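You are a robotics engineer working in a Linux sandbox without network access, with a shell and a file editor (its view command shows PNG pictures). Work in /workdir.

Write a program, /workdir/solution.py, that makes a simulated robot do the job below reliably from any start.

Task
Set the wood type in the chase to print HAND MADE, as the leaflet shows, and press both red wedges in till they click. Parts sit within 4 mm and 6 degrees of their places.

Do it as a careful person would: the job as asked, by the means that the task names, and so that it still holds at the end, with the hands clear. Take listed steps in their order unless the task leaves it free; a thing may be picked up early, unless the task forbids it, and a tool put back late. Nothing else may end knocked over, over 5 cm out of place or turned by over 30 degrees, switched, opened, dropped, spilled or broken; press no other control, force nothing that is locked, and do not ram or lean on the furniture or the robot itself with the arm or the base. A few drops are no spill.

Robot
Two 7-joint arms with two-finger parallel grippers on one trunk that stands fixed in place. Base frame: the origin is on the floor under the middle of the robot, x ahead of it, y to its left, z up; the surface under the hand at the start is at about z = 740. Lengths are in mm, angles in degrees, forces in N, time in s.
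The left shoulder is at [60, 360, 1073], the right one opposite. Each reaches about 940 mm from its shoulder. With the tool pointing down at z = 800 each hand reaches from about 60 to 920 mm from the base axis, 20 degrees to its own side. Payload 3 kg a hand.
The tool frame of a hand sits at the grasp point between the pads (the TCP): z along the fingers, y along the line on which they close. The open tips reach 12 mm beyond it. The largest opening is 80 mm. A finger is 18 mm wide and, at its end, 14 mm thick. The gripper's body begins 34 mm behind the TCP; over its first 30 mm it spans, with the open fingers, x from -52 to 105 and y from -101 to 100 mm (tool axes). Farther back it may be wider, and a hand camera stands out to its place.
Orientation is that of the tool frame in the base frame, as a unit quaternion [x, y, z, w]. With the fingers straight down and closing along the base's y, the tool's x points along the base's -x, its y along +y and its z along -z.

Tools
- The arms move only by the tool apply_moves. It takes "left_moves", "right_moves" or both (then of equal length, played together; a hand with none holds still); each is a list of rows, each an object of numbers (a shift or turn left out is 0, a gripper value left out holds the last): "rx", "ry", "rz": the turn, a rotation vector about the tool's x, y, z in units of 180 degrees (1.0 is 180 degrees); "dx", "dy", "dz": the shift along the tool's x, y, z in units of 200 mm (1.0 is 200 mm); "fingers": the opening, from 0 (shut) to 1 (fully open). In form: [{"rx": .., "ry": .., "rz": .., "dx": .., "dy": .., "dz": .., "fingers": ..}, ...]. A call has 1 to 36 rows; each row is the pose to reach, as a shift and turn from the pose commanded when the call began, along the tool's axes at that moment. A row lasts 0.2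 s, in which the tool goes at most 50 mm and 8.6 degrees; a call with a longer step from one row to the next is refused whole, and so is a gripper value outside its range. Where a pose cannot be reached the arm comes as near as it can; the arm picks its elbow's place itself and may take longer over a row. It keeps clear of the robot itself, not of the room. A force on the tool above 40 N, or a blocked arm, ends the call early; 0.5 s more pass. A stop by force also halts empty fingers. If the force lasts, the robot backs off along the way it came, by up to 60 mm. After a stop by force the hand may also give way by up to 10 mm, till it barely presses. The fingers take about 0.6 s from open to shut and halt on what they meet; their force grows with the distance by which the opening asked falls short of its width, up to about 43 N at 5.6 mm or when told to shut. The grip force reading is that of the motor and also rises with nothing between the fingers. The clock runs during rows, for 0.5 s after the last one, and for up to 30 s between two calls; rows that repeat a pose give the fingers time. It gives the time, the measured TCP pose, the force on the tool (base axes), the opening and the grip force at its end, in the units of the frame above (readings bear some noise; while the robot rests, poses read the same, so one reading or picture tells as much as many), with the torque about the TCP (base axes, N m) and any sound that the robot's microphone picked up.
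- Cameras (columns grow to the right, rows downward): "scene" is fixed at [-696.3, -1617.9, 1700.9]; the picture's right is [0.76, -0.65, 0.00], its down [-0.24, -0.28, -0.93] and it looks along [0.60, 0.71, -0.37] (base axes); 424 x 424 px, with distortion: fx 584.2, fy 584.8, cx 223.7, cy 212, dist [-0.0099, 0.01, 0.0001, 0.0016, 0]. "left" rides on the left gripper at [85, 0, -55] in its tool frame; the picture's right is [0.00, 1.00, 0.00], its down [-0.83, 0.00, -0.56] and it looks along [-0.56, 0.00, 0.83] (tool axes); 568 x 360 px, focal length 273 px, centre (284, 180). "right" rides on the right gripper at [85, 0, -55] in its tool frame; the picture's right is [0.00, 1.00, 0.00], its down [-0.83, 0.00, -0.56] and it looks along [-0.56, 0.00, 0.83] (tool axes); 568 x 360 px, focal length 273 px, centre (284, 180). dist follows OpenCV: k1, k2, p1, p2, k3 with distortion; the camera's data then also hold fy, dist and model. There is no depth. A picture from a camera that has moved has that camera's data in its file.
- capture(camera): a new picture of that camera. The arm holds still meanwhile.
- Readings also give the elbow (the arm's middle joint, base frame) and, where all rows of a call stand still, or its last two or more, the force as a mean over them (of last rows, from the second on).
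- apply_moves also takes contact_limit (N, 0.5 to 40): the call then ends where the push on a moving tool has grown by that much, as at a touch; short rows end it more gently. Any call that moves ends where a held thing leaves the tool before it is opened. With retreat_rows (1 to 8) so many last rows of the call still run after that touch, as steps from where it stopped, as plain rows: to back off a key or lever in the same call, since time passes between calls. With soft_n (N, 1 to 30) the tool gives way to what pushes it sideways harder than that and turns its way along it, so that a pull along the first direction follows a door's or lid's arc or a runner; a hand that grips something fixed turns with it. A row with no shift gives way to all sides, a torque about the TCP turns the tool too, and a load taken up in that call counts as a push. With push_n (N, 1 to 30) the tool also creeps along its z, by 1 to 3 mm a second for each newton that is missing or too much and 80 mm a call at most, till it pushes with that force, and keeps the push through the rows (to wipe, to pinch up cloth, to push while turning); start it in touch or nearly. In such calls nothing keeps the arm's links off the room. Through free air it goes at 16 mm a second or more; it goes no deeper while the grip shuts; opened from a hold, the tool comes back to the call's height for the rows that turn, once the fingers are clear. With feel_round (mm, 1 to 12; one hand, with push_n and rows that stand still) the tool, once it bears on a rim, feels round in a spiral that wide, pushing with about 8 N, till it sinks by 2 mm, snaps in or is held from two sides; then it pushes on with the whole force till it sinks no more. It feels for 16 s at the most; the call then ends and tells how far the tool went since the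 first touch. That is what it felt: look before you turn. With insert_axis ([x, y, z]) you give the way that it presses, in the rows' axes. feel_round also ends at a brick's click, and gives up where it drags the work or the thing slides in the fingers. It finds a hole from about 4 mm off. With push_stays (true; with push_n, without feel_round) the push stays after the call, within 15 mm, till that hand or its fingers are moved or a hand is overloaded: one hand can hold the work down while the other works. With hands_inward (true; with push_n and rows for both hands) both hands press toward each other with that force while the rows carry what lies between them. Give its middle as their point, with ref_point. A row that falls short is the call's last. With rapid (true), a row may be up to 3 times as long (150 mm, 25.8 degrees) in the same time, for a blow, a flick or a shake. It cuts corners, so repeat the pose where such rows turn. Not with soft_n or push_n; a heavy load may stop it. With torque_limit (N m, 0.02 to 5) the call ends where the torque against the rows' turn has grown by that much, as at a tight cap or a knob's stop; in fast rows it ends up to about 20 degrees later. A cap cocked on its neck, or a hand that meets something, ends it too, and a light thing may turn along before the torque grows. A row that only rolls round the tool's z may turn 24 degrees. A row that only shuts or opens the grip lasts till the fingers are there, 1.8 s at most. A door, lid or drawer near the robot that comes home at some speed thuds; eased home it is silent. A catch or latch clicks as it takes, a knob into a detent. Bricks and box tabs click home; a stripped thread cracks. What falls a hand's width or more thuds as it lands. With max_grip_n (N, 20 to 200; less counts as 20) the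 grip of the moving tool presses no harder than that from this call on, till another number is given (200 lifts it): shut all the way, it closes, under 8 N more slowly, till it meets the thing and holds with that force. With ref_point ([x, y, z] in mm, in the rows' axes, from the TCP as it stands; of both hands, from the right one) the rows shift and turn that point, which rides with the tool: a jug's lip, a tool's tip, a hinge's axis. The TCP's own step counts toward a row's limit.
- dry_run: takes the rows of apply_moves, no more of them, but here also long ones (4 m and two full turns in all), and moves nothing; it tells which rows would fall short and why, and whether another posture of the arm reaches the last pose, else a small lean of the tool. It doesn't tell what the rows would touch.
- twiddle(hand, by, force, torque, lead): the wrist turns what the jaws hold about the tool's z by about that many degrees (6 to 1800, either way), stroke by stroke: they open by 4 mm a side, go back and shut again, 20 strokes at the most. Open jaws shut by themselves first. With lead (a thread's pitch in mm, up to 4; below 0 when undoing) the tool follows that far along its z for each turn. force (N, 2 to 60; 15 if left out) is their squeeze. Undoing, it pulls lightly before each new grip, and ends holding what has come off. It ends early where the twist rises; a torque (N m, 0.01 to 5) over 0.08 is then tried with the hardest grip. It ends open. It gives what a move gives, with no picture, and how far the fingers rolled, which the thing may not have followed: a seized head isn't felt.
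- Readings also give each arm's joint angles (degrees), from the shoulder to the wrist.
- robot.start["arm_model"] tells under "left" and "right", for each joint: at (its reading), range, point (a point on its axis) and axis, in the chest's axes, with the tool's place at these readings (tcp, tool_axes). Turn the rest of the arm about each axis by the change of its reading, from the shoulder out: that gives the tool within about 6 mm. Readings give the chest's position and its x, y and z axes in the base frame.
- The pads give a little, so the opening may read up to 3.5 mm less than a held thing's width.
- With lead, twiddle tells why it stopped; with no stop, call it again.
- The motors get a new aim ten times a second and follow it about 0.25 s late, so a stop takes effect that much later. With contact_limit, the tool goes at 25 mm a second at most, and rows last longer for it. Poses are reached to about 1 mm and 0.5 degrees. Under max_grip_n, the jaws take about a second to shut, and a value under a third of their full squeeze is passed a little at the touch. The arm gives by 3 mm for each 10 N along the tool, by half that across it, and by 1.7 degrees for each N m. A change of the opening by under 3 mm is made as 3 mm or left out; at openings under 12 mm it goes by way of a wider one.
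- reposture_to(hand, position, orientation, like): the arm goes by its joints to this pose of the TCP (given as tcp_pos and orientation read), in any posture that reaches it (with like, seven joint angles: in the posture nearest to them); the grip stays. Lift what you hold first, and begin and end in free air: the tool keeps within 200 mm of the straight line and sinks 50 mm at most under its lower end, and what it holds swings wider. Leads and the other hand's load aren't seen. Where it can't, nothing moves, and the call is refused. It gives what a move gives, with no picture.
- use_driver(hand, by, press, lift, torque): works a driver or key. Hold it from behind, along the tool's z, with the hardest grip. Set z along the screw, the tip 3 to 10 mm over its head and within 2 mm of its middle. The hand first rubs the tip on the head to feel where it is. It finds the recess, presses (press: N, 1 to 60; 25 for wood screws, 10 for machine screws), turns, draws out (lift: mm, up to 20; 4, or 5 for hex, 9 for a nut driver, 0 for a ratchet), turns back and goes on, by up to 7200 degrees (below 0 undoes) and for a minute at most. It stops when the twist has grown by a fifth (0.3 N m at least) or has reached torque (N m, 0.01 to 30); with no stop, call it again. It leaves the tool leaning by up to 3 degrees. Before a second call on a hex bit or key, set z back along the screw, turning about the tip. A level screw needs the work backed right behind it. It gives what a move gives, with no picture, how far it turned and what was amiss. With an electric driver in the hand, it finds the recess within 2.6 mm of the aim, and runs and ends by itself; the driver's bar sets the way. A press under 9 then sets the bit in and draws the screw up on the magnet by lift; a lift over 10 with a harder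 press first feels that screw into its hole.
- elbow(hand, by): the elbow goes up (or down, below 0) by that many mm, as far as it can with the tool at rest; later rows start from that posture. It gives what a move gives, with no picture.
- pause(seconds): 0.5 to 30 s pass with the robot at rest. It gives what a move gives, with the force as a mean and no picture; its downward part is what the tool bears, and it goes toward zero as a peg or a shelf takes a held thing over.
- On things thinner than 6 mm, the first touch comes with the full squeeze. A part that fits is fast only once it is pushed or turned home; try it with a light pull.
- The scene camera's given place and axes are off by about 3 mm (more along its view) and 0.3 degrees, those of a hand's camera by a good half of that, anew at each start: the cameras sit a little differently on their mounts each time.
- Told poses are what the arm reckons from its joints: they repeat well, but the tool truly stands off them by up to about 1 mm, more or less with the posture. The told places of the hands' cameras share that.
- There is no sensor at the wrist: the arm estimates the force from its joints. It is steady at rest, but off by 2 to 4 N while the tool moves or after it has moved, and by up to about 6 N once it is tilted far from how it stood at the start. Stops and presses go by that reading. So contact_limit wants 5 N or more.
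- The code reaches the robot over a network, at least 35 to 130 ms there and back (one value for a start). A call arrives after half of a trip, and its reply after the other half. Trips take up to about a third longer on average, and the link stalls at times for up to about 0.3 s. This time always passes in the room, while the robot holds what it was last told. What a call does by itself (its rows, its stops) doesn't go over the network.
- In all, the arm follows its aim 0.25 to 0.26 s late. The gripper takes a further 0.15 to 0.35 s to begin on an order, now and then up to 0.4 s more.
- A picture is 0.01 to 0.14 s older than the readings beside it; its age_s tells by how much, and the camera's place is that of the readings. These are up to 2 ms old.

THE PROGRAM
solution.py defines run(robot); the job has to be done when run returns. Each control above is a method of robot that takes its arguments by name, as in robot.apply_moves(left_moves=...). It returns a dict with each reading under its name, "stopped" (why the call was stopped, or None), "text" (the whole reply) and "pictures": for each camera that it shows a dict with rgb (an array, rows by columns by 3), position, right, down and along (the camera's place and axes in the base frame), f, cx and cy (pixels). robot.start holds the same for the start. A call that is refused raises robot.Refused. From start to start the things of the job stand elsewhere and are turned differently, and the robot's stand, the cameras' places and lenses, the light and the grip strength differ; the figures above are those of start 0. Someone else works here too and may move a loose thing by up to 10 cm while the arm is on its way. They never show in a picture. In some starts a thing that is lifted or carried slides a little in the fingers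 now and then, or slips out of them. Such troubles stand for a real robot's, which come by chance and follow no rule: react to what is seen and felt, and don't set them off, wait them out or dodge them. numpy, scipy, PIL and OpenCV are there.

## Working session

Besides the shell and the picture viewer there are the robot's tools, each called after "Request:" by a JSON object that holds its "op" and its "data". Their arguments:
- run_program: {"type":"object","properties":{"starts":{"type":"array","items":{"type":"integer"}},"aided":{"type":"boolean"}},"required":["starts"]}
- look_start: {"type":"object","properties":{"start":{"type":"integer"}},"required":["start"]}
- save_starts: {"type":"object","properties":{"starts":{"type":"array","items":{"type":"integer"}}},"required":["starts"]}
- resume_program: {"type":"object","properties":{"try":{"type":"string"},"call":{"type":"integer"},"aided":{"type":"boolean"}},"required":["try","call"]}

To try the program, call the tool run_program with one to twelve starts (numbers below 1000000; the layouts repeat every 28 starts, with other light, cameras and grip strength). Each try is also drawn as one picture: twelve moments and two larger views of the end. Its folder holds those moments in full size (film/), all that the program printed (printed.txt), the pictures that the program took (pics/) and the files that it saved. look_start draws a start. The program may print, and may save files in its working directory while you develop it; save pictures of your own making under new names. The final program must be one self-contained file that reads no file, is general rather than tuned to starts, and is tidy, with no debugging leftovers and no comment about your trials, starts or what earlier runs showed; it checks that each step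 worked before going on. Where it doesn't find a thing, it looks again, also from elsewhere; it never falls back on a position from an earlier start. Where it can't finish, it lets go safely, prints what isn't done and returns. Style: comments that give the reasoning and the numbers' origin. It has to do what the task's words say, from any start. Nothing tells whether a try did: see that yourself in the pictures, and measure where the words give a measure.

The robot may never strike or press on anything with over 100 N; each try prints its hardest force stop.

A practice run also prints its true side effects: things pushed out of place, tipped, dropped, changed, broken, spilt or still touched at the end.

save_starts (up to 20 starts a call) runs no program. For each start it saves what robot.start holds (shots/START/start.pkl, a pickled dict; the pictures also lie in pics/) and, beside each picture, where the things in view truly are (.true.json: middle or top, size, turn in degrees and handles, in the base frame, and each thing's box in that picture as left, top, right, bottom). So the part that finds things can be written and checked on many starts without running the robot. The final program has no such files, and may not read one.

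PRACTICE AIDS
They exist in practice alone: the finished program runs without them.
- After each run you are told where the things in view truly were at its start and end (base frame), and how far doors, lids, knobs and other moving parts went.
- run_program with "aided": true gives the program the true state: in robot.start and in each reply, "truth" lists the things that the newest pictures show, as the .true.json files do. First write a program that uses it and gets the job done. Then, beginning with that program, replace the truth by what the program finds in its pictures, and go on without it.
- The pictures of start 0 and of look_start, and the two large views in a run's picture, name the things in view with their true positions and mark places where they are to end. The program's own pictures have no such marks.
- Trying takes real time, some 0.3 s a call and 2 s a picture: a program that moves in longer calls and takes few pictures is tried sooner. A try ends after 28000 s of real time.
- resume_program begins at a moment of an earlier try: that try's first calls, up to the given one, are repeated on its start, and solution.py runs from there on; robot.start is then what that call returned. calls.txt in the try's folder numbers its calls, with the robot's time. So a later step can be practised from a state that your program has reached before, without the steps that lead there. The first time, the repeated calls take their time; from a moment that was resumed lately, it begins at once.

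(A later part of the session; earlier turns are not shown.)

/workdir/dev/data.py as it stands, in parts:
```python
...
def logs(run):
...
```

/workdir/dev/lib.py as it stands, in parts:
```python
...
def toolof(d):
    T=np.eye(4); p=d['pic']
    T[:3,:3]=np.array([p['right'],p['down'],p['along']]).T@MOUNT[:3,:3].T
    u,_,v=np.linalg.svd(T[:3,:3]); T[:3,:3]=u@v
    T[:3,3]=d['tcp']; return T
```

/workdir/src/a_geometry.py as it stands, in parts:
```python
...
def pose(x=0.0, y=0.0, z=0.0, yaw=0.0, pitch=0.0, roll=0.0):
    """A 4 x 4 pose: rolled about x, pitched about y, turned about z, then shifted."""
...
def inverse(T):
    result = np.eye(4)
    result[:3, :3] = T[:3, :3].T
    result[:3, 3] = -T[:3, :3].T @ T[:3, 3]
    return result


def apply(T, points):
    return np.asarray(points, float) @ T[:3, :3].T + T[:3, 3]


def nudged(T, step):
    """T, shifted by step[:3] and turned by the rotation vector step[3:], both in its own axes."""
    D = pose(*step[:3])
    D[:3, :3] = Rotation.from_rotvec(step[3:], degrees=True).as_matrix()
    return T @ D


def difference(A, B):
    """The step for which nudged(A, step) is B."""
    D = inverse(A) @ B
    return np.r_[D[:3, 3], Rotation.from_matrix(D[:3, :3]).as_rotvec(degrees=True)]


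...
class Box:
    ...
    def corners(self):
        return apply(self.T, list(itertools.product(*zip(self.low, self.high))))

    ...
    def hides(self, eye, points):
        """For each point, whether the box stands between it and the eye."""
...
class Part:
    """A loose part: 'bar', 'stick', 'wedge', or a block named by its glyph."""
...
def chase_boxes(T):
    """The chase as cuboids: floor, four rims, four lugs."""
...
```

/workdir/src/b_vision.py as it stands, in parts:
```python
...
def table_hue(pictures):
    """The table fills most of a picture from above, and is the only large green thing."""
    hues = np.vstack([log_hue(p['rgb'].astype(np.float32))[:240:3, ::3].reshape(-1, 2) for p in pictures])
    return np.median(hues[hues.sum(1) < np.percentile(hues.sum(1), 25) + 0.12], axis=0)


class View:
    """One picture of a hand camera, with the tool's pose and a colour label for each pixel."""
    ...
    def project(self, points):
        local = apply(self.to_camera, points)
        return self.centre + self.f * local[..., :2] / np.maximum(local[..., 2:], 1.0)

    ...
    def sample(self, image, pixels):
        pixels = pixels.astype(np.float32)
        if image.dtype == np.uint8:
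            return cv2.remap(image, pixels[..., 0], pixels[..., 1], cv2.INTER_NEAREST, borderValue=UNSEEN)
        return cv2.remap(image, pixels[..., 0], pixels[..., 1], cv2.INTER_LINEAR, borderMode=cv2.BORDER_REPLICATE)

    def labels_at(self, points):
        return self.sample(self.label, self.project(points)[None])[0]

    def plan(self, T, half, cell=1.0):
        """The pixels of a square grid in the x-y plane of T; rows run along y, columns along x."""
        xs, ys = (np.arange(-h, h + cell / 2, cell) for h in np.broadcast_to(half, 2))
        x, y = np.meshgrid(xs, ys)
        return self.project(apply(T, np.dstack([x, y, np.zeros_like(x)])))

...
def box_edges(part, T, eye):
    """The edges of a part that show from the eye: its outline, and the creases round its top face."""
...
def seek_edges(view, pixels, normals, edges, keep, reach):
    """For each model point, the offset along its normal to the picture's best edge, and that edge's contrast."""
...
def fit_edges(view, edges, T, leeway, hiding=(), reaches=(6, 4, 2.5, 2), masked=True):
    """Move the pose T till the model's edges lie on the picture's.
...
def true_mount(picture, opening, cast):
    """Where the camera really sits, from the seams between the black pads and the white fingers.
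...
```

```bash
cd /workdir && cat src/b_vision.py
```

```text
# ---------------------------------------------------------------------------------------------------------------
# Pictures
# ---------------------------------------------------------------------------------------------------------------
# Hues are (log R/G, log B/G) less the table's own, which takes out brightness and the camera's colour cast.
HUES = {'table': (0.0, 0.0), 'grey': (0.20, 0.14), 'block': (0.34, -0.14), 'bar': (0.49, -0.19),
        'wedge': (1.0, 0.02), 'stick': (-0.21, 0.44), 'leaf': (-0.27, -0.17)}
LABEL = {name: number for number, name in enumerate(HUES)}
UNSEEN = 255

# The hand camera as drawn: at (85, 0, -55) in the tool frame, leaning 34.2 degrees toward the fingers.
MOUNT = pose(85, 0, -55, pitch=-34.21) @ pose(yaw=90)
PAD_HALF, TIP, FINGER_THICK = 9.0, 12.0, 14.0


def finger_outline(opening, side):
    """Corners, in the tool frame, of the two convex pieces of a finger: its tip and its shank."""
    tip = itertools.product((-PAD_HALF, PAD_HALF), (0, FINGER_THICK), (-6, TIP))
    shank = [(x, y, z) for x in (-10.5, 10.5) for y, z in ((7, -6), (15, -6), (8, -40), (27, -30), (27, -42))]
    return [np.array([(x, side * (opening / 2 + y), z) for x, y, z in piece]) for piece in (tip, shank)]


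def log_hue(rgb):
    level = np.log(cv2.GaussianBlur(rgb, (0, 0), 0.8) + 6)   # the 6 keeps the grain of dark pixels down
    return np.dstack([level[..., 0] - level[..., 1], level[..., 2] - level[..., 1]])


def table_hue(pictures):
    """The table fills most of a picture from above, and is the only large green thing."""
    hues = np.vstack([log_hue(p['rgb'].astype(np.float32))[:240:3, ::3].reshape(-1, 2) for p in pictures])
    return np.median(hues[hues.sum(1) < np.percentile(hues.sum(1), 25) + 0.12], axis=0)


class View:
    """One picture of a hand camera, with the tool's pose and a colour label for each pixel."""

    def __init__(self, picture, tool, mount, opening, cast):
        self.rgb = picture['rgb'].astype(np.float32)
        self.f, self.centre = picture['f'], np.array([picture['cx'], picture['cy']]) - 0.5
        self.tool, self.camera = tool, tool @ mount
        self.eye, self.to_camera = self.camera[:3, 3], inverse(self.camera)
        self.hue = log_hue(self.rgb) - cast.astype(np.float32)
        self.label = np.argmin([((self.hue - np.float32(hue)) ** 2).sum(2) for hue in HUES.values()], axis=0)
        self.label = self.label.astype(np.uint8)
        fingers = np.zeros(self.label.shape, np.uint8)
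        for side in (-1, 1):
            for piece in finger_outline(opening, side):
                fingers |= self.silhouette(apply(tool, piece))
        self.label[cv2.dilate(fingers, np.ones((5, 5), np.uint8)) > 0] = UNSEEN
        # Edges are sought in brightness and in two colour differences; the latter count double, since shade
        # does not change them.
        r, g, b = np.moveaxis(self.rgb * np.exp(-np.float32([cast[0], 0, cast[1]])), 2, 0)
        self.channels = np.dstack([(r + g + b) / 3, 2 * (r - g), 2 * (b - g)])

    def project(self, points):
        local = apply(self.to_camera, points)
        return self.centre + self.f * local[..., :2] / np.maximum(local[..., 2:], 1.0)

    def on_plane(self, pixels, z):
        """Where the rays through these pixels meet the level plane at z."""
        pixels = np.asarray(pixels, float)
        rays = np.concatenate([(pixels - self.centre) / self.f, np.ones_like(pixels[..., :1])], -1)
        rays = rays @ self.camera[:3, :3].T
        return self.eye + rays * (z - self.eye[2]) / np.minimum(rays[..., 2:], -0.05)

    def sample(self, image, pixels):
        pixels = pixels.astype(np.float32)
        if image.dtype == np.uint8:
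            return cv2.remap(image, pixels[..., 0], pixels[..., 1], cv2.INTER_NEAREST, borderValue=UNSEEN)
        return cv2.remap(image, pixels[..., 0], pixels[..., 1], cv2.INTER_LINEAR, borderMode=cv2.BORDER_REPLICATE)

    def labels_at(self, points):
        return self.sample(self.label, self.project(points)[None])[0]

    def plan(self, T, half, cell=1.0):
        """The pixels of a square grid in the x-y plane of T; rows run along y, columns along x."""
        xs, ys = (np.arange(-h, h + cell / 2, cell) for h in np.broadcast_to(half, 2))
        x, y = np.meshgrid(xs, ys)
        return self.project(apply(T, np.dstack([x, y, np.zeros_like(x)])))

    def silhouette(self, corners):
        mask = np.zeros(self.label.shape, np.uint8)
        pixels = np.clip(self.project(corners), -4000, 4000)
        cv2.fillConvexPoly(mask, cv2.convexHull(np.round(pixels * 16).astype(np.int32)), 1, shift=4)
        return mask


class Edges:
    """Points along a thing's edges, each with its direction, a direction into the thing and the hue there."""

    def __init__(self, lines, spacing):
        rows = []
        for start, end, inward, hue, brighter in lines:
            start, end = np.array(start, float), np.array(end, float)
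            length = np.linalg.norm(end - start)
            for along in np.linspace(1.5, length - 1.5, max(2, int(length / spacing))):
                rows.append((start + (end - start) * along / length, (end - start) / length, inward, hue, brighter))
        self.points, self.along, self.inward, self.hue, self.brighter = (np.array(c, float) for c in zip(*rows))


def box_edges(part, T, eye):
    """The edges of a part that show from the eye: its outline, and the creases round its top face."""
    x, y, z = part.size
    low, high = np.array([-x / 2, -y / 2, 0]), np.array([x / 2, y / 2, z])
    eye = apply(inverse(T), eye)
    axes, lines = np.eye(3), []
    for a, b, c in ((0, 1, 2), (1, 2, 0), (2, 0, 1)):
        for side_b, side_c in itertools.product((-1, 1), repeat=2):
            start = low.copy()
            start[b], start[c] = (high if side_b > 0 else low)[b], (high if side_c > 0 else low)[c]
            faces_b, faces_c = side_b * (eye[b] - start[b]) > 0, side_c * (eye[c] - start[c]) > 0
            if faces_b != faces_c:
                inward = -side_c * axes[c] if faces_b else -side_b * axes[b]
                lines.append((start, start + axes[a] * part.size[a], inward, HUES[part.kind], False))
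            elif faces_b and a != 2:
                inward = -side_b * axes[b] if c == 2 else -side_c * axes[c]
                lines.append((start, start + axes[a] * part.size[a], inward, HUES[part.kind], True))
    return Edges(lines, 1.5)


def chase_edges():
    """Both borders of the rim's top, which is brighter than the walls below it, and the red patches."""
    lines = []
    for (x, y), way, short in ((OUTER, -1, 5), (INNER, 1, 0)):   # the outer corners are rounded
        for s in (-1, 1):
            lines.append(((short - x, s * y, RIM), (x - short, s * y, RIM), (0, way * s, 0), HUES['grey'], True))
            lines.append(((s * x, short - y, RIM), (s * x, y - short, RIM), (way * s, 0, 0), HUES['grey'], True))
    near, far = MARK_Y
    for middle in POCKETS:
        left, right = middle - MARK_HALF, middle + MARK_HALF
        lines.append(((left, far, FLOOR), (right, far, FLOOR), (0, -1, 0), HUES['wedge'], False))
        lines.append(((left, near, FLOOR), (left, far, FLOOR), (1, 0, 0), HUES['wedge'], False))
        lines.append(((right, near, FLOOR), (right, far, FLOOR), (-1, 0, 0), HUES['wedge'], False))
    return Edges(lines, 2.0)


CHASE_EDGES = chase_edges()


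def seek_edges(view, pixels, normals, edges, keep, reach):
    """For each model point, the offset along its normal to the picture's best edge, and that edge's contrast."""
    offsets = np.arange(-reach - 2.5, reach + 2.6, 0.5)
    grid = pixels[:, None] + normals[:, None] * offsets[None, :, None]
    sideways = normals[:, None, ::-1] * (1, -1)
    profile = sum(view.sample(view.channels, grid + s * sideways) for s in (-1, 0, 1))
    profile /= profile[..., :1].mean(1, keepdims=True) + 15
    step = (profile[:, 3:-1] - profile[:, 1:-3] + 0.5 * (profile[:, 4:] - profile[:, :-4])) / 1.5
    light = np.where(edges.brighter[keep, None] > 0, np.maximum(step[..., 0], 0), step[..., 0])
    contrast = np.sqrt(light ** 2 + step[..., 1] ** 2 + step[..., 2] ** 2)
    offsets = offsets[2:-2]
    wrong_hue = np.linalg.norm(view.sample(view.hue, grid[:, 2:-2] + 2 * normals[:, None])
                               - edges.hue[keep, None], axis=2)
    wrong_hue /= 0.12 + 0.3 * np.linalg.norm(np.nan_to_num(edges.hue[keep, None]), axis=2)
    merit = np.sqrt(contrast) / (1 + np.nan_to_num(wrong_hue) ** 4) / (1 + (offsets / reach) ** 2)
    peak = (contrast[:, 1:-1] >= contrast[:, :-2]) & (contrast[:, 1:-1] > contrast[:, 2:])
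    rows, best = np.arange(len(pixels)), np.argmax(merit[:, 1:-1] * peak, axis=1) + 1
    before, top, after = (contrast[rows, best + k] for k in (-1, 0, 1))
    fine = 0.25 * (before - after) / np.minimum(before - 2 * top + after, -1e-6)
    good = peak[rows, best - 1] & ~(wrong_hue[rows, best] > 1.3)
    return offsets[best] + np.clip(fine, -0.25, 0.25), top * good


def fit_edges(view, edges, T, leeway, hiding=(), reaches=(6, 4, 2.5, 2), masked=True):
    """Move the pose T till the model's edges lie on the picture's.

    leeway says how far each of the six freedoms (in T's own axes) may be off; 0 holds it.  Returns the pose, the
    share of the unhidden points that found their edge, and the uncertainty that is left in each freedom.
    """
    leeway, total = np.array(leeway, float), np.zeros(6)
    spread, support = leeway, 0.0
    for reach in reaches:
        now = nudged(T, total)
        points = apply(now, edges.points)
        pixels = view.project(points)
        along = view.project(points + edges.along @ now[:3, :3].T) - pixels
        normals = along[:, ::-1] * (1, -1) / (np.linalg.norm(along, axis=1, keepdims=True) + 1e-9)
        inward = view.project(points + edges.inward @ now[:3, :3].T) - pixels
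        normals *= np.where((normals * inward).sum(1, keepdims=True) < 0, -1, 1)
        keep = (pixels > 3).all(1) & (pixels < np.array(view.label.shape[::-1]) - 4).all(1)
        if masked:
            keep &= view.labels_at(points) != UNSEEN
        for box in hiding:
            keep &= ~box.hides(view.eye, points)
        if keep.sum() < 8:
            return T, 0.0, leeway
        pixels, normals = pixels[keep], normals[keep]
        offset, contrast = seek_edges(view, pixels, normals, edges, keep, reach)
        slopes = np.array([((view.project(apply(nudged(now, 0.01 * unit), edges.points[keep])) - pixels)
                            * normals).sum(1) / 0.01 for unit in np.eye(6)]).T * leeway
        trust = np.clip((contrast - 0.04) / 0.2, 0, 1)
        drift, step = total / np.maximum(leeway, 1e-9), np.zeros(6)
        for scale in np.geomspace(reach / 2, max(0.5, reach / 6), 6):
            # Neighbours on one edge share their error, so each point counts as if it were 2 px uncertain.
            weight = trust / (1 + ((offset - slopes @ step) / scale) ** 2) ** 2 / 2.0 ** 2
            normal = slopes.T @ (slopes * weight[:, None]) + np.eye(6)
            step = np.linalg.solve(normal, slopes.T @ (weight * offset) - drift)
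        total += step * leeway
        support = float(np.mean((np.abs(offset - slopes @ step) < 1.0) & (contrast > 0.06)))
        spread = np.sqrt(np.diag(np.linalg.inv(normal))) * leeway
    return nudged(T, total), support, spread


def true_mount(picture, opening, cast):
    """Where the camera really sits, from the seams between the black pads and the white fingers.

    The seams lie where the work is done, so a small turn of the camera, which this cannot see, does no harm.
    """
    lines, no_hue = [], (np.nan, np.nan)
    for s in (-1, 1):
        for start, end in SEAMS:
            start, end = ((x, s * (opening / 2 + y), z) for x, y, z in (start, end))
            lines.append((start, end, (0, s, 0), no_hue, True))
    edges = Edges(lines, 0.5)
    view = View(picture, np.eye(4), MOUNT, opening, cast)
    light = np.log(cv2.GaussianBlur(view.channels[..., 0], (0, 0), 1.5) + 10)
    shifts = np.array(list(itertools.product(np.arange(-5, 5.1), np.arange(-5, 5.1), np.arange(-8, 8.1))))
    shifts = shifts @ MOUNT[:3, :3].T
    white, black = (view.sample(light, view.project(edges.points + shifts[:, None] + way * edges.inward))
                    for way in (1, -1))
    rough = shifts[np.argmax(np.minimum(white - black, 0.7).sum(1))]
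    T, support, _ = fit_edges(view, edges, pose(*rough), (3, 3, 3, 0, 0, 0), reaches=(4, 2, 2), masked=False)
    return -T[:3, 3], support


SEAMS = (((8.75, 8.92, 9.75), (8.75, 9.33, -5.57)), ((8.54, 8.2, -5.6), (-8.59, 8.12, -5.6)))
```

```bash
cd /workdir && cat dev/base.py dev/data.py dev/lib.py dev/ba.py dev/lay.py dev/mont.py; cat solution.py | tail -80
```

```text
import numpy as np, cv2, pickle
from scipy.spatial.transform import Rotation as Rot
def down(yaw, pitch=0.0, roll=0.0):
    return Rot.from_euler('z',yaw,degrees=True)*Rot.from_euler('y',-pitch,degrees=True)*Rot.from_euler('x',roll,degrees=True)*Rot.from_quat([0,1,0,0])
LOG=[]
class H:
    def __init__(s,robot,name):
        s.r=robot; s.n=name; s.read(robot.start); s.p=s.mp.copy(); s.R=s.mR; s.ang=np.zeros(3)
        s.sh=np.array([60,360 if name=='left' else -360])
    def read(s,o):
        s.o=o; s.mp=np.array(o[s.n+'_tcp_pos']); s.mR=Rot.from_quat(o[s.n+'_orientation'])
    def go(s,p,ang=None,fingers=None,step=45,hold=0,quiet=False,**kw):
        ang=s.ang if ang is None else np.array(list(ang)+[0]*(3-len(ang)),float)
        p=np.array(p,float)
        n=int(max(1,np.ceil(np.linalg.norm(p-s.p)/step),np.ceil(np.linalg.norm(ang-s.ang)/7.5)))
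        if n+hold>36:
            s.go((p+s.p)/2,(ang+s.ang)/2,fingers,step,0,quiet,**kw); return s.go(p,ang,fingers,step,hold,quiet,**kw)
        rows=[]; prev=np.zeros(3)
        for i in list(range(1,n+1))+[n]*hold:
            a=i/n
            d=s.R.inv().apply((p-s.p)*a); rv=(s.R.inv()*down(*(s.ang+(ang-s.ang)*a))).as_rotvec(degrees=True)
            row=dict(dx=d[0]/200,dy=d[1]/200,dz=d[2]/200,rx=rv[0]/180,ry=rv[1]/180,rz=rv[2]/180)
            if fingers is not None: row['fingers']=fingers/80
            rows.append({k:float(v) for k,v in row.items()})
        o=s.r.apply_moves(**{s.n+'_moves':rows},**kw)
        s.read(o); R=down(*ang); s.ang=ang
        if o['stopped']: s.p=s.mp.copy(); s.R=s.mR
        else: s.p=p; s.R=R
        if not quiet: print(s.n,'go',p.round(1),ang.round(1),'->',s.mp,'err',(s.mp-p).round(1),(R.inv()*s.mR).as_rotvec(degrees=True).round(2),o['stopped'],o[s.n+'_ft_force'],o[s.n+'_grip_width'],o[s.n+'_joint angles'],o['t'])
        return o
    def cap(s,tag=''):
        o=s.r.capture(camera=s.n); LOG.append((tag,s.n,{k:v for k,v in o.items()})); return o['pictures'][s.n]
    def yaw_for(s,p,yaw,period=360):
        az=np.degrees(np.arctan2(*(np.array(p[:2])-s.sh)[::-1])); mid=az+(-45 if s.n=='left' else 45)*(period==360)
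        return mid+(yaw-mid+period/2)%period-period/2
import sys,re,pickle,numpy as np
from base import down
from scipy.spatial.transform import Rotation as Rot
def logs(run):
    L,T=pickle.load(open(f'/workdir/runs/{run}/log.pkl','rb'))
    calls=[l.split()[-1] for l in open(f'/workdir/runs/{run}/calls.txt')]
    mv=[l for l in open(f'/workdir/runs/{run}/printed.txt') if ' go ' in l]
    i=-1;k=0;out=[]
    for c in calls:
        if c=='apply_moves': i+=1
        elif c=='capture':
            a=[np.array(x.split(),float) for x in re.findall(r'\[([-\d. e]+)\]',mv[i])]
            w=float(re.findall(r'\] ([\d.]+) \[',mv[i])[-1])
            tag,c,st=L[k];k+=1
            out.append(dict(tag=tag,hand=c,pic=st['pictures'][c],tcp=a[2],R=down(*a[1])*Rot.from_rotvec(a[4],degrees=True),width=w,truth=st['truth']))
    return out,T
import glob
for _f in sorted(glob.glob('/workdir/src/*.py')): exec(compile(open(_f).read(),_f,'exec'))
np.set_printoptions(suppress=True,precision=2,linewidth=200)
def toolof(d):
    T=np.eye(4); p=d['pic']
    T[:3,:3]=np.array([p['right'],p['down'],p['along']]).T@MOUNT[:3,:3].T
    u,_,v=np.linalg.svd(T[:3,:3]); T[:3,:3]=u@v
    T[:3,3]=d['tcp']; return T
from lib import *
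from data import logs
import sys
print(MOUNT)
for run in ['005_start0','005_start3','005_start5']:
    D,T=logs(run); ch=[t for t in T if t['name']=='iron chase'][0]
    for hand in ('left','right'):
        S=[d for d in D if d['hand']==hand]; sv=[d for d in S if d['tag']=='survey']
        cast=table_hue([d['pic'] for d in sv])
        ms=[true_mount(d['pic'],d['width'],cast) for d in S]
        sh=np.array([m[0] for m in ms]); m=np.median(sh[:4],0)
        print(run,hand,cast,'mount',m,'std80',sh[:8].std(0),'at52',sh[8:].mean(0)-m,'sup',min(x[1] for x in ms))
        M=pose(*m)@MOUNT
        for d in S:
            if d['tag']!='chase': continue
            v=View(d['pic'],toolof(d),M,d['width'],cast)
            C0=pose(*ch['centre'][:2],TABLE,ch['yaw'])
            C,sup,spr=fit_edges(v,CHASE_EDGES,C0,(3,3,3,1,1,2),chase_boxes(C0)[1:0])
            print('   yaw %4.0f'%heading(v.tool@pose(pitch=180)),'h %3.0f'%(v.eye[2]-755),difference(pose(*C0[:3,3]),C@pose(yaw=-ch['yaw'])),'%.2f'%sup,spr)
import json,glob,pickle,numpy as np
def things(s):
    d={}
    for c in ['scene','left','right']:
        for t in json.load(open(f'/workdir/shots/{s}/pics/000_{c}.true.json'))['things']:
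            d[(t['name'],tuple(t['centre']))]=t
    return list(d.values())
if __name__=='__main__':
  for s in range(28):
    T=things(s)
    st=pickle.load(open(f'/workdir/shots/{s}/start.pkl','rb'))
    print('---',s,len(T),st['left_tcp_pos'],st['right_tcp_pos'],st['chest position'],st['pictures']['left']['f'],st['pictures']['right']['f'])
    print('; '.join(f"{t['name'].replace('letter ','').replace(' block','')} {t['centre'][0]:.0f},{t['centre'][1]:.0f},{t['centre'][2]:.0f} y{t['yaw']:.0f}" + (f" {t['size']}" if 'block' not in t['name'] or s<1 else '') for t in sorted(T,key=lambda t:t['name'])))
import sys
from PIL import Image
def mont(files,out='/workdir/dev/m.png',cols=2,scale=1.0,rot=True):
    ims=[Image.open(f).convert('RGB') for f in files]
    if rot: ims=[i.rotate(180) for i in ims]
    ims=[i.resize((int(i.width*scale),int(i.height*scale)),Image.LANCZOS) for i in ims]
    w=max(i.width for i in ims);h=max(i.height for i in ims)
    W=Image.new('RGB',(w*cols,h*((len(ims)+cols-1)//cols)))
    for i,im in enumerate(ims): W.paste(im,((i%cols)*w,(i//cols)*h))
    W.save(out)
if __name__=='__main__':
    mont(sys.argv[4:],sys.argv[1],int(sys.argv[2]),float(sys.argv[3]))
import numpy as np, cv2, pickle
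from scipy.spatial.transform import Rotation as Rot
def down(yaw, pitch=0.0, roll=0.0):
    return Rot.from_euler('z',yaw,degrees=True)*Rot.from_euler('y',-pitch,degrees=True)*Rot.from_euler('x',roll,degrees=True)*Rot.from_quat([0,1,0,0])
LOG=[]
class H:
    def __init__(s,robot,name):
        s.r=robot; s.n=name; s.read(robot.start); s.p=s.mp.copy(); s.R=s.mR; s.ang=np.zeros(3)
        s.sh=np.array([60,360 if name=='left' else -360])
    def read(s,o):
        s.o=o; s.mp=np.array(o[s.n+'_tcp_pos']); s.mR=Rot.from_quat(o[s.n+'_orientation'])
    def go(s,p,ang=None,fingers=None,step=45,hold=0,quiet=False,**kw):
        ang=s.ang if ang is None else np.array(list(ang)+[0]*(3-len(ang)),float)
        p=np.array(p,float)
        n=int(max(1,np.ceil(np.linalg.norm(p-s.p)/step),np.ceil(np.linalg.norm(ang-s.ang)/7.5)))
        if n+hold>36:
            s.go((p+s.p)/2,(ang+s.ang)/2,fingers,step,0,quiet,**kw); return s.go(p,ang,fingers,step,hold,quiet,**kw)
        rows=[]; prev=np.zeros(3)
        for i in list(range(1,n+1))+[n]*hold:
            a=i/n
            d=s.R.inv().apply((p-s.p)*a); rv=(s.R.inv()*down(*(s.ang+(ang-s.ang)*a))).as_rotvec(degrees=True)
            row=dict(dx=d[0]/200,dy=d[1]/200,dz=d[2]/200,rx=rv[0]/180,ry=rv[1]/180,rz=rv[2]/180)
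            if fingers is not None: row['fingers']=fingers/80
            rows.append({k:float(v) for k,v in row.items()})
        o=s.r.apply_moves(**{s.n+'_moves':rows},**kw)
        s.read(o); R=down(*ang); s.ang=ang
        if o['stopped']: s.p=s.mp.copy(); s.R=s.mR
        else: s.p=p; s.R=R
        if not quiet: print(s.n,'go',p.round(1),ang.round(1),'->',s.mp,'err',(s.mp-p).round(1),(R.inv()*s.mR).as_rotvec(degrees=True).round(2),o['stopped'],o[s.n+'_ft_force'],o[s.n+'_grip_width'],o[s.n+'_joint angles'],o['t'])
        return o
    def cap(s,tag=''):
        o=s.r.capture(camera=s.n); LOG.append((tag,s.n,{k:v for k,v in o.items()})); return o['pictures'][s.n]
    def yaw_for(s,p,yaw,period=360):
        az=np.degrees(np.arctan2(*(np.array(p[:2])-s.sh)[::-1])); mid=az+(-45 if s.n=='left' else 45)*(period==360)
        return mid+(yaw-mid+period/2)%period-period/2
def run(robot):
    R=H(robot,'right'); L=H(robot,'left')
    T={}
    def note():
        for t in LOG[-1][2].get('truth',[]): T[(t['name'],tuple(t['centre']))]=t
    for h,sg in ((L,1),(R,-1)):
        h.go([480,400*sg,1000],(0,-19),hold=1); h.cap('survey'); note()
    for h,sg in ((L,1),(R,-1)):
        for x,y in ((480,135),(740,135),(740,400)):
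            h.go([x,y*sg,1000],(0,-19),hold=1); h.cap('survey'); note()
        h.go([450,420*sg,1050],(0,0))
    T=list(T.values())
    ch=[t for t in T if t['name']=='iron chase'][0]; c=np.array(ch['centre'][:2])
    for h,sg in ((L,1),(R,-1)):
        d=c-h.sh; d/=np.linalg.norm(d); az=np.degrees(np.arctan2(d[1],d[0]))
        if np.linalg.norm(c-h.sh)<740:
            for yaw,z,pt in ((az,900,-20),(az+80*sg,850,0),(az-70*sg,810,0),(az-170*sg,850,0)):
                h.go([*c,z],(yaw,pt),hold=1); h.cap('chase')
        mine=[t for t in T if t['name']!='iron chase' and t['centre'][1]*sg>0 and np.linalg.norm(np.array(t['centre'][:2])-h.sh)<760 and t['centre'][0]<760]
        for t in mine[:5]:
            p=np.array(t['centre'][:2])
            h.go([*p,810],(h.yaw_for(p,t['yaw'],180),0),fingers=52,hold=2); h.cap('hover '+t['name'])
        h.go([*h.p[:2],900]); h.go([450,420*sg,1050],(0,0))
    pickle.dump((LOG,T),open('log.pkl','wb'))
```

View /workdir/start0/pics/000_scene.png

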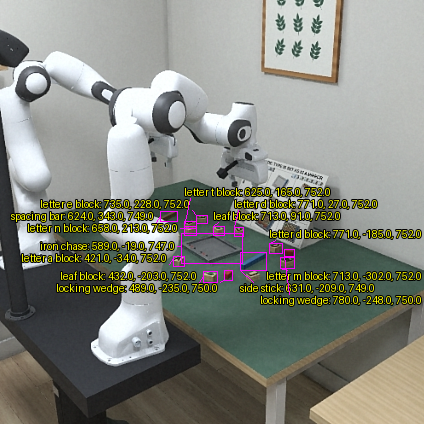

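```bash
cd /workdir && ls runs/005_start0/pics | head -50; ls runs/004_start0/pics runs/003_start0/pics; python3 dev/lay.py | cut -c1-700 | head -12
```

```text
000_left.json
000_left.png
000_right.json
000_right.png
000_scene.json
000_scene.png
002_left.json
002_left.png
004_right.json
004_right.png
007_left.json
007_left.png
009_left.json
009_left.png
011_left.json
011_left.png
015_right.json
015_right.png
017_right.json
017_right.png
020_right.json
020_right.png
024_left.json
024_left.png
026_left.json
026_left.png
029_left.json
029_left.png
031_left.json
031_left.png
034_left.json
034_left.png
036_left.json
036_left.png
039_left.json
039_left.png
041_left.json
041_left.png
044_left.json
044_left.png
049_right.json
049_right.png
051_right.json
051_right.png
054_right.json
054_right.png
056_right.json
056_right.png
059_right.json
059_right.png
runs/003_start0/pics:
000_left.json
000_left.png
000_right.json
000_right.png
000_scene.json
000_scene.png
003_right.json
003_right.png
005_right.json
005_right.png
008_right.json
008_right.png
010_right.json
010_right.png
012_right.json
012_right.png
015_right.json
015_right.png
017_right.json
017_right.png
019_right.json
019_right.png
022_right.json
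022_right.png
024_right.json
024_right.png
026_right.json
026_right.png
029_right.json
029_right.png
030_scene.json
030_scene.png

runs/004_start0/pics:
000_left.json
000_left.png
000_right.json
000_right.png
000_scene.json
000_scene.png
003_right.json
003_right.png
006_right.json
006_right.png
009_right.json
009_right.png
013_right.json
013_right.png
015_right.json
015_right.png
017_right.json
017_right.png
024_right.json
024_right.png
027_right.json
027_right.png
031_right.json
031_right.png
048_right.json
048_right.png
--- 0 16 [542.1, 237.6, 1045.3] [562.1, -226.9, 1057.0] [-0.0, -0.1, 1073.0] 273.1 273.1
iron chase 589,-19,747 y-94 [190.0, 162.0, 15.0]; leaf 713,91,752 y170 [28.0, 40.0, 23.0]; leaf 432,-203,752 y-156 [28.0, 40.0, 23.0]; a 421,-34,752 y-63 [28.0, 40.0, 23.0]; a 544,154,752 y155 [28.0, 40.0, 23.0]; d 771,-185,752 y94 [28.0, 40.0, 23.0]; d 771,27,752 y156 [28.0, 40.0, 23.0]; e 735,228,752 y-137 [28.0, 40.0, 23.0]; m 713,-302,752 y81 [28.0, 40.0, 23.0]; n 658,213,752 y98 [28.0, 40.0, 23.0]; t 625,165,752 y-88 [28.0, 40.0, 23.0]; locking wedge 780,-248,750 y-60 [30.0, 18.0, 21.0]; locking wedge 489,-235,750 y-162 [30.0, 18.0, 21.0]; side stick 631,-209,749 y-171 [131.0, 18.0, 19.0]; spacing bar 492,423,749 y-17 [140.0, 16.0, 19.0]; spacing bar 624,343,749 y16 [140.0, 16.0, 19.0]
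--- 1 16 [588.8, 235.9, 1081.6] [486.8, -252.0, 1069.8] [-0.0, 0.1, 1072.9] 273.1 273.1
iron chase 577,-14,747 y-91 [190.0, 162.0, 15.0]; leaf 501,295,752 y-62; leaf 442,-163,752 y-111; a 862,-309,752 y-90; d 544,-403,752 y-124; d 419,-22,752 y60; e 577,230,752 y89; h 667,-169,752 y0; l 545,-301,752 y-93; m 544,-212,752 y-157; n 765,13,752 y-89; locking wedge 735,-282,750 y-170 [30.0, 18.0, 21.0]; locking wedge 681,-376,750 y83 [30.0, 18.0, 21.0]; side stick 742,-181,749 y79 [131.0, 18.0, 19.0]; spacing bar 710,170,749 y85 [140.0, 16.0, 19.0]; spacing bar 677,399,749 y-123 [140.0, 16.0, 19.0]
--- 2 16 [521.9, 148.5, 1073.4] [518.0, -316.6, 996.7] [-0.0, -0.1, 1073.0] 273.1 273.1
iron chase 585,-100,747 y-90 [190.0, 162.0, 15.0]; leaf 503,91,752 y155; leaf 364,-171,752 y-91; a 698,-333,752 y-69; a 484,258,752 y112; d 380,-310,752 y-156; d 466,-169,752 y23; e 751,-56,752 y-67; h 649,222,752 y179; m 417,-71,752 y-176; n 550,-252,752 y-105; locking wedge 771,46,750 y47 [30.0, 18.0, 21.0]; locking wedge 661,-275,750 y164 [30.0, 18.0, 21.0]; side stick 763,-397,749 y165 [131.0, 18.0, 19.0]; spacing bar 732,189,749 y92 [140.0, 16.0, 19.0]; spacing bar 851,209,749 y-121 [140.0, 16.0, 19.0]
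--- 3 16 [540.5, 106.4, 1076.0] [555.2, -325.6, 1076.1] [0.0, -0.2, 1073.1] 273.1 273.1
iron chase 487,-80,747 y77 [190.0, 162.0, 15.0]; leaf 368,204,752 y-54; leaf 631,-459,752 y-21; a 642,-347,752 y-129; a 504,147,752 y-11; d 563,-533,752 y100; d 760,-126,752 y-132; e 437,88,752 y-77; h 830,200,752 y91; m 687,-270,752 y84; n 706,279,752 y-127; locking wedge 720,-22,750 y101 [30.0, 18.0, 21.0]; locking wedge 631,-241,750 y59 [30.0, 18.0, 21.0]; side stick 754,-383,749 y-102 [131.0, 18.0, 19.0]; spacing bar 718,204,749 y159 [140.0, 16.0, 19.0]; spacing bar 654,-73,749 y-83 [140.0, 16.0, 19.0]
--- 4 16 [508.7, 218.7, 1086.1] [561.6, -236.2, 998.4] [-0.1, 0.1, 1073.1] 273.1 273.1
iron chase 511,44,747 y139 [190.0, 162.0, 15.0]; leaf 785,390,752 y29; leaf 730,-55,752 y-92; a 808,-178,752 y-2; a 589,390,752 y158; d 825,-44,752 y159; d 698,-111,752 y-37; e 791,245,752 y167; h 616,293,752 y53; m 764,-380,752 y-93; n 729,258,752 y-165; locking wedge 720,-241,750 y128 [30.0, 18.0, 21.0]; locking wedge 697,-331,750 y179 [30.0, 18.0, 21.0]; side stick 850,-295,749 y-93 [131.0, 18.0, 19.0]; spacing bar 871,305,749 y-8 [140.0, 16.0, 19.0]; spacing bar 768,34,749 y-15 [140.0, 16.0, 19.0]
--- 5 16 [447.3, 303.2, 1030.1] [481.8, -59.9, 1019.5] [-0.0, 0.2, 1073.1] 273.1 273.1
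iron chase 438,175,747 y-178 [190.0, 162.0, 15.0]; leaf 486,406,752 y-178; leaf 564,-130,752 y-73; a 763,-20,752 y162; a 641,308,752 y14; d 535,-55,752 y-77; d 370,-126,752 y-105; e 791,146,752 y-14; h 685,152,752 y-4; m 690,-8,752 y-167; n 417,309,752 y-17; locking wedge 652,67,750 y-17 [30.0, 18.0, 21.0]; locking wedge 575,80,750 y-58 [30.0, 18.0, 21.0]; side stick 737,-197,749 y66 [131.0, 18.0, 19.0]; spacing bar 690,396,749 y163 [140.0, 16.0, 19.0]; spacing bar 754,286,749 y172 [140.0, 16.0, 19.0]
```

```bash
cd /workdir && P=runs/005_start0/pics; python3 dev/mont.py dev/m.png 2 1.2 $P/007_left.png $P/009_left.png $P/024_left.png $P/029_left.png $P/034_left.png $P/039_left.png
```

```text
(no output)
```

View /workdir/dev/m.png

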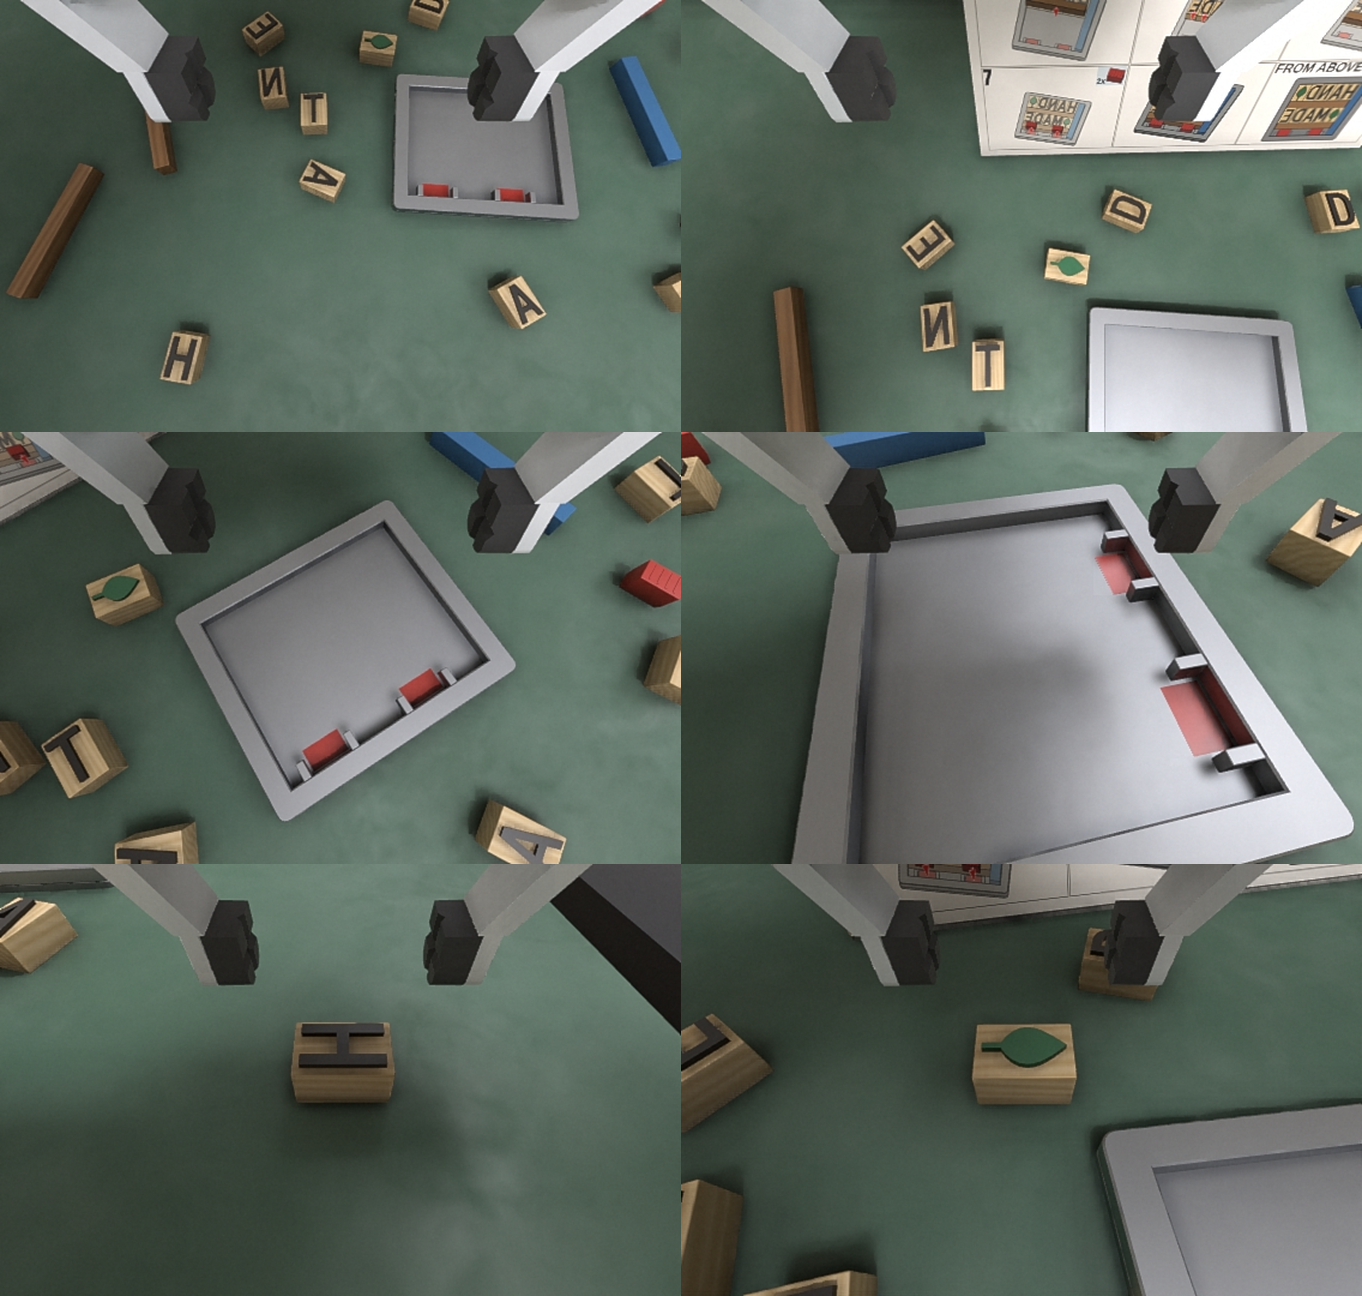

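```bash
cd /workdir && cat > dev/ba2.py <<'EOF'
from lib import *
from data import logs
from scipy.optimize import least_squares
obs=[];cams=[];runs=['005_start0','005_start3','005_start5'];C0s=[]
E=CHASE_EDGES
for ri,run in enumerate(runs):
    D,T=logs(run); ch=[t for t in T if t['name']=='iron chase'][0]; C0=pose(*ch['centre'][:2],TABLE,ch['yaw']); C0s.append(C0)
    for hand in ('left','right'):
        S=[d for d in D if d['hand']==hand]; sv=[d for d in S if d['tag']=='survey']
        cast=table_hue([d['pic'] for d in sv])
        m=np.median([true_mount(d['pic'],d['width'],cast)[0] for d in sv],0); M=pose(*m)@MOUNT
        cams.append(M)
        for d in S:
            if d['tag']!='chase': continue
            v=View(d['pic'],toolof(d),M,d['width'],cast)
            C,sup,spr=fit_edges(v,E,C0,(3,3,3,1,1,2))
            pts=apply(C,E.points); px=v.project(pts); al=v.project(pts+E.along@C[:3,:3].T)-px
            n=al[:,::-1]*(1,-1)/np.linalg.norm(al,axis=1,keepdims=True); inw=v.project(pts+E.inward@C[:3,:3].T)-px
            n*=np.where((n*inw).sum(1,keepdims=True)<0,-1,1)
            keep=(px>3).all(1)&(px<np.array([564,356])).all(1)&(v.labels_at(pts)!=UNSEEN)
            for b in chase_boxes(C)[1:]: keep&=~b.hides(v.eye,pts)
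            off,con=seek_edges(v,px[keep],n[keep],E,keep,2.5); g=con>0.1
            idx=np.where(keep)[0][g]
            obs.append((ri,len(cams)-1,v.tool,v.f,v.centre,idx,(px[keep]+n[keep]*off[:,None])[g],n[keep][g]))
P=E.points; mark=P[:,2]<6; isx=np.abs(E.inward[:,0])>0
grp=np.where(mark,np.where(isx,6+(E.inward[:,0]<0)+2*(P[:,0]>0),10),np.where(isx,np.where(np.abs(P[:,0])>90,0,1),np.where(np.abs(P[:,1])>75,2,3)+2*(P[:,1]<0)))
names=['outx','inx','outy+','iny+','outy-','iny-','m0l','m0r','m1l','m1r','mfar']
def res(p,fs):
    out=[]
    for k,(ri,ci,tool,f,c,idx,q,n) in enumerate(obs):
        C=nudged(C0s[ri],np.r_[p[14+3*ri:16+3*ri],0,0,0,p[16+3*ri]])
        pp=P[idx]+E.inward[idx]*p[grp[idx]][:,None]; pp[:,2]+=np.where(mark[idx],p[11],0)
        cp=p[23+7*ci:30+7*ci]
        cam=nudged(tool,p[65+6*k:71+6*k])@nudged(np.eye(4),cp[:6])@cams[ci]
        l=apply(inverse(cam),apply(C,pp)); u=c+f*(1+cp[6]/100*fs)*l[:,:2]/l[:,2:]
        out.append(((q-u)*n).sum(1)+p[12])
    pri=[p[14:23]/0.5,(p[23:65].reshape(6,7)/[.2,.2,.2,.25,.25,.25,1]).ravel(),(p[65:].reshape(-1,6)/[.5,.5,.5,.07,.07,.07]).ravel(),p[13:14]]
    return np.r_[np.concatenate(out),np.concatenate(pri)*0.7]
for fs in (0,1):
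    r=least_squares(res,np.zeros(65+6*len(obs)),args=(fs,),loss='soft_l1',f_scale=0.5,max_nfev=12); p=r.x
    print('rms',np.median(np.abs(r.fun))*1.48,dict(zip(names,p[:11].round(2).tolist())),'markz',p[11].round(2),'pxbias',p[12].round(2)); print(p[23:65].reshape(6,7)); print(p[65:].reshape(-1,6).mean(0),p[65:].reshape(-1,6).std(0))
EOF
cd dev && time python3 ba2.py
```

```text
rms 0.3963348902501516 {'outx': 0.79, 'inx': -0.01, 'outy+': 1.12, 'iny+': -0.25, 'outy-': 0.39, 'iny-': 0.36, 'm0l': 0.46, 'm0r': 0.16, 'm1l': 0.14, 'm1r': 0.53, 'mfar': 0.14} markz 0.71 pxbias 0.28
[[-0.14  0.01 -0.09 -0.09  0.34 -0.05  0.  ]
 [-0.06 -0.   -0.04  0.1   0.13  0.1   0.  ]
 [ 0.02 -0.02  0.01 -0.   -0.24  0.09 -0.  ]
 [-0.05 -0.01  0.1   0.02 -0.1   0.11 -0.  ]
 [ 0.01 -0.04  0.04 -0.18  0.09  0.28 -0.  ]
 [ 0.03 -0.06 -0.61 -0.12  0.14 -0.31 -0.  ]]
[-0.07 -0.08 -0.04  0.01  0.   -0.  ] [0.31 0.34 0.28 0.12 0.11 0.07]
rms 0.3975278930232292 {'outx': 0.61, 'inx': 0.14, 'outy+': 0.96, 'iny+': -0.12, 'outy-': 0.24, 'iny-': 0.49, 'm0l': 0.33, 'm0r': 0.24, 'm1l': 0.18, 'm1r': 0.44, 'mfar': 0.24} markz 0.67 pxbias 0.28
[[-0.34 -0.    0.04 -0.09  0.4  -0.05 -0.47]
 [-0.   -0.   -0.17  0.1   0.12  0.1   0.09]
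 [-0.01 -0.02  0.04 -0.   -0.2   0.09 -0.28]
 [-0.   -0.01  0.03  0.02 -0.1   0.11 -0.04]
 [ 0.05 -0.04 -0.03 -0.19  0.1   0.28 -0.07]
 [-0.1  -0.06 -0.21 -0.12  0.22 -0.31 -0.54]]
[-0.08 -0.09 -0.08  0.    0.   -0.  ] [0.29 0.33 0.28 0.11 0.11 0.07]
real	0m20.367s
user	0m24.798s
sys	0m0.706s
```

```bash
cd /workdir && cat > dev/gl.py <<'EOF'
from lib import *
from data import logs
NAME=lambda n: 'leaf' if n.startswith('leaf') else n.split()[1].upper() if n.startswith('letter') else {'locking wedge':'wedge','side stick':'stick','spacing bar':'bar','iron chase':'chase'}[n]
def views(run):
    D,T=logs(run); out=[]
    for hand in ('left','right'):
        S=[d for d in D if d['hand']==hand]; sv=[d for d in S if d['tag']=='survey']
        cast=table_hue([d['pic'] for d in sv])
        m=np.median([true_mount(d['pic'],d['width'],cast)[0] for d in sv],0); M=pose(*m)@MOUNT
        out+=[(d['tag'],View(d['pic'],toolof(d),M,d['width'],cast)) for d in S]
    return out,[Part(NAME(t['name']),pose(*t['centre'][:2],TABLE,t['yaw'])) for t in T if t['name']!='iron chase'],[pose(*t['centre'][:2],TABLE,t['yaw']) for t in T if t['name']=='iron chase'][0]
if __name__=='__main__':
  acc={}
  for run in ['005_start0','005_start3','005_start5']:
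    V,parts,C=views(run)
    for tag,v in V:
        for p in parts:
            if (v.labels_at(p.box().corners())==UNSEEN).any(): continue
            dist=np.linalg.norm(v.eye-p.T[:3,3])
            if dist>300: continue
            T,sup,spr=fit_edges(v,box_edges(p,p.T,v.eye),p.T,(3,3,0,0,0,3))
            if tag.startswith('hover') and dist<165: print(run,p.name,int(dist),difference(p.T,T)[[0,1,5]],'%.2f'%sup,spr[[0,1,5]])
            if p.kind=='block' and sup>0.5 and (v.eye[2]-763)/dist>0.7:
                im=v.sample(v.rgb,v.plan(T@pose(z=23),(18,24),1/6)); acc.setdefault(p.name,[]).append(im/im.mean()*110)
  ims=[]
  for g in GLYPHS:
    im=np.clip(np.mean(acc[g],0),0,255).astype(np.uint8).copy() if g in acc else np.zeros((289,217,3),np.uint8)
    m=np.zeros(im.shape[:2],np.uint8); to=lambda pts:np.round((np.array(pts)+(18,24))*6).astype(np.int32)
    if g=='leaf': cv2.fillPoly(m,[to(LEAF_HALF+[(-x,y) for x,y in LEAF_HALF[::-1]])],1)
    else:
        cv2.polylines(m,[to(s) for s in STROKES[g]],False,1,int(STROKE*6)); m[:7*6]=0; m[41*6:]=0; m[:,:39]=0; m[:,-39:]=0
    cv2.drawContours(im,cv2.findContours(m,cv2.RETR_LIST,cv2.CHAIN_APPROX_NONE)[0],-1,(255,0,0),1)
    cv2.rectangle(im,(24,24),(192,264),(0,255,255),1)
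    ims.append(im[::-1]); print(g,len(acc.get(g,[])),end='; ')
  ims.append(ims[0]*0)
  cv2.imwrite('m.png',np.vstack([np.hstack(ims[:5]),np.hstack(ims[5:])])[...,::-1])
EOF
cd dev && python3 gl.py
```

```text
005_start0 H 149 [-1.01  0.37  0.33] 0.92 [0.2  0.18 0.83]
005_start0 N 149 [-0.94 -0.11  0.01] 0.92 [0.23 0.17 0.84]
005_start0 leaf 148 [0.01 0.1  0.11] 0.80 [0.2  0.22 0.86]
005_start0 A 149 [0.08 0.04 0.34] 0.80 [0.19 0.18 0.76]
005_start0 E 148 [ 0.46 -0.42  0.19] 0.73 [0.17 0.19 0.74]
005_start0 A 150 [ 0.77 -0.67  1.06] 0.85 [0.21 0.18 0.83]
005_start0 leaf 150 [0.57 0.71 0.08] 0.82 [0.17 0.16 0.7 ]
005_start0 M 150 [ 0.59  0.37 -0.14] 0.80 [0.18 0.15 0.75]
005_start0 stick 150 [-0.86  0.7   0.43] 0.99 [0.15 0.08 0.12]
005_start0 leaf 140 [ 0.49  0.82 -0.17] 0.97 [0.12 0.15 0.55]
005_start0 wedge 150 [0.19 0.21 0.44] 0.90 [0.25 0.16 0.83]
005_start3 N 147 [-0.95  0.42 -0.52] 0.87 [0.18 0.15 0.71]
005_start3 leaf 148 [ 0.79  0.16 -0.27] 0.81 [0.18 0.18 0.8 ]
005_start3 A 147 [ 0.28 -0.08  0.05] 0.82 [0.17 0.16 0.71]
005_start3 E 144 [0.43 1.18 0.27] 0.89 [0.15 0.11 0.55]
005_start3 A 150 [ 0.24 -0.53 -0.07] 0.80 [0.16 0.11 0.58]
005_start3 E 147 [0.91 0.85 0.12] 0.81 [0.18 0.17 0.83]
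005_start3 N 145 [-0.9   0.46 -0.46] 0.82 [0.14 0.11 0.49]
005_start3 bar 147 [-0.44 -0.57 -0.29] 1.00 [0.16 0.08 0.1 ]
005_start3 A 156 [-0.01  0.13 -0.05] 0.87 [0.22 0.15 0.78]
005_start3 D 157 [-0.48 -0.73 -0.4 ] 0.89 [0.21 0.15 0.74]
005_start3 leaf 157 [0.29 0.56 0.21] 0.90 [0.18 0.15 0.72]
005_start3 M 157 [1.01 0.32 0.35] 0.83 [0.19 0.15 0.74]
005_start3 bar 156 [-0.5   0.55  0.41] 1.00 [0.17 0.09 0.11]
005_start5 H 151 [ 0.52  0.9  -0.01] 0.86 [0.23 0.16 0.83]
005_start5 wedge 164 [ 1.79 -0.1   0.13] 0.77 [0.22 0.15 0.92]
005_start5 N 150 [0.96 0.92 0.38] 0.80 [0.2  0.17 0.79]
005_start5 leaf 151 [-0.39 -0.19  0.46] 0.82 [0.19 0.19 0.8 ]
005_start5 A 150 [0.91 0.04 0.18] 0.82 [0.18 0.18 0.75]
005_start5 bar 150 [-1.47 -0.82  0.65] 1.00 [0.16 0.08 0.1 ]
005_start5 D 148 [ 1.09  0.61 -0.11] 0.59 [0.19 0.19 0.78]
005_start5 leaf 149 [ 0.51 -0.01 -0.73] 0.58 [0.2  0.2  0.85]
005_start5 M 149 [-0.57  0.71 -0.32] 0.83 [0.19 0.21 0.89]
005_start5 wedge 160 [ 1.31 -1.08 -0.42] 0.80 [0.15 0.2  0.98]
005_start5 D 149 [0.87 0.57 0.2 ] 0.63 [0.17 0.19 0.74]
005_start5 stick 149 [-0.22  0.1  -0.58] 0.93 [0.14 0.1  0.14]
H 0; A 0; N 1; D 0; M 0; E 0; T 1; L 0; leaf 1; 
```

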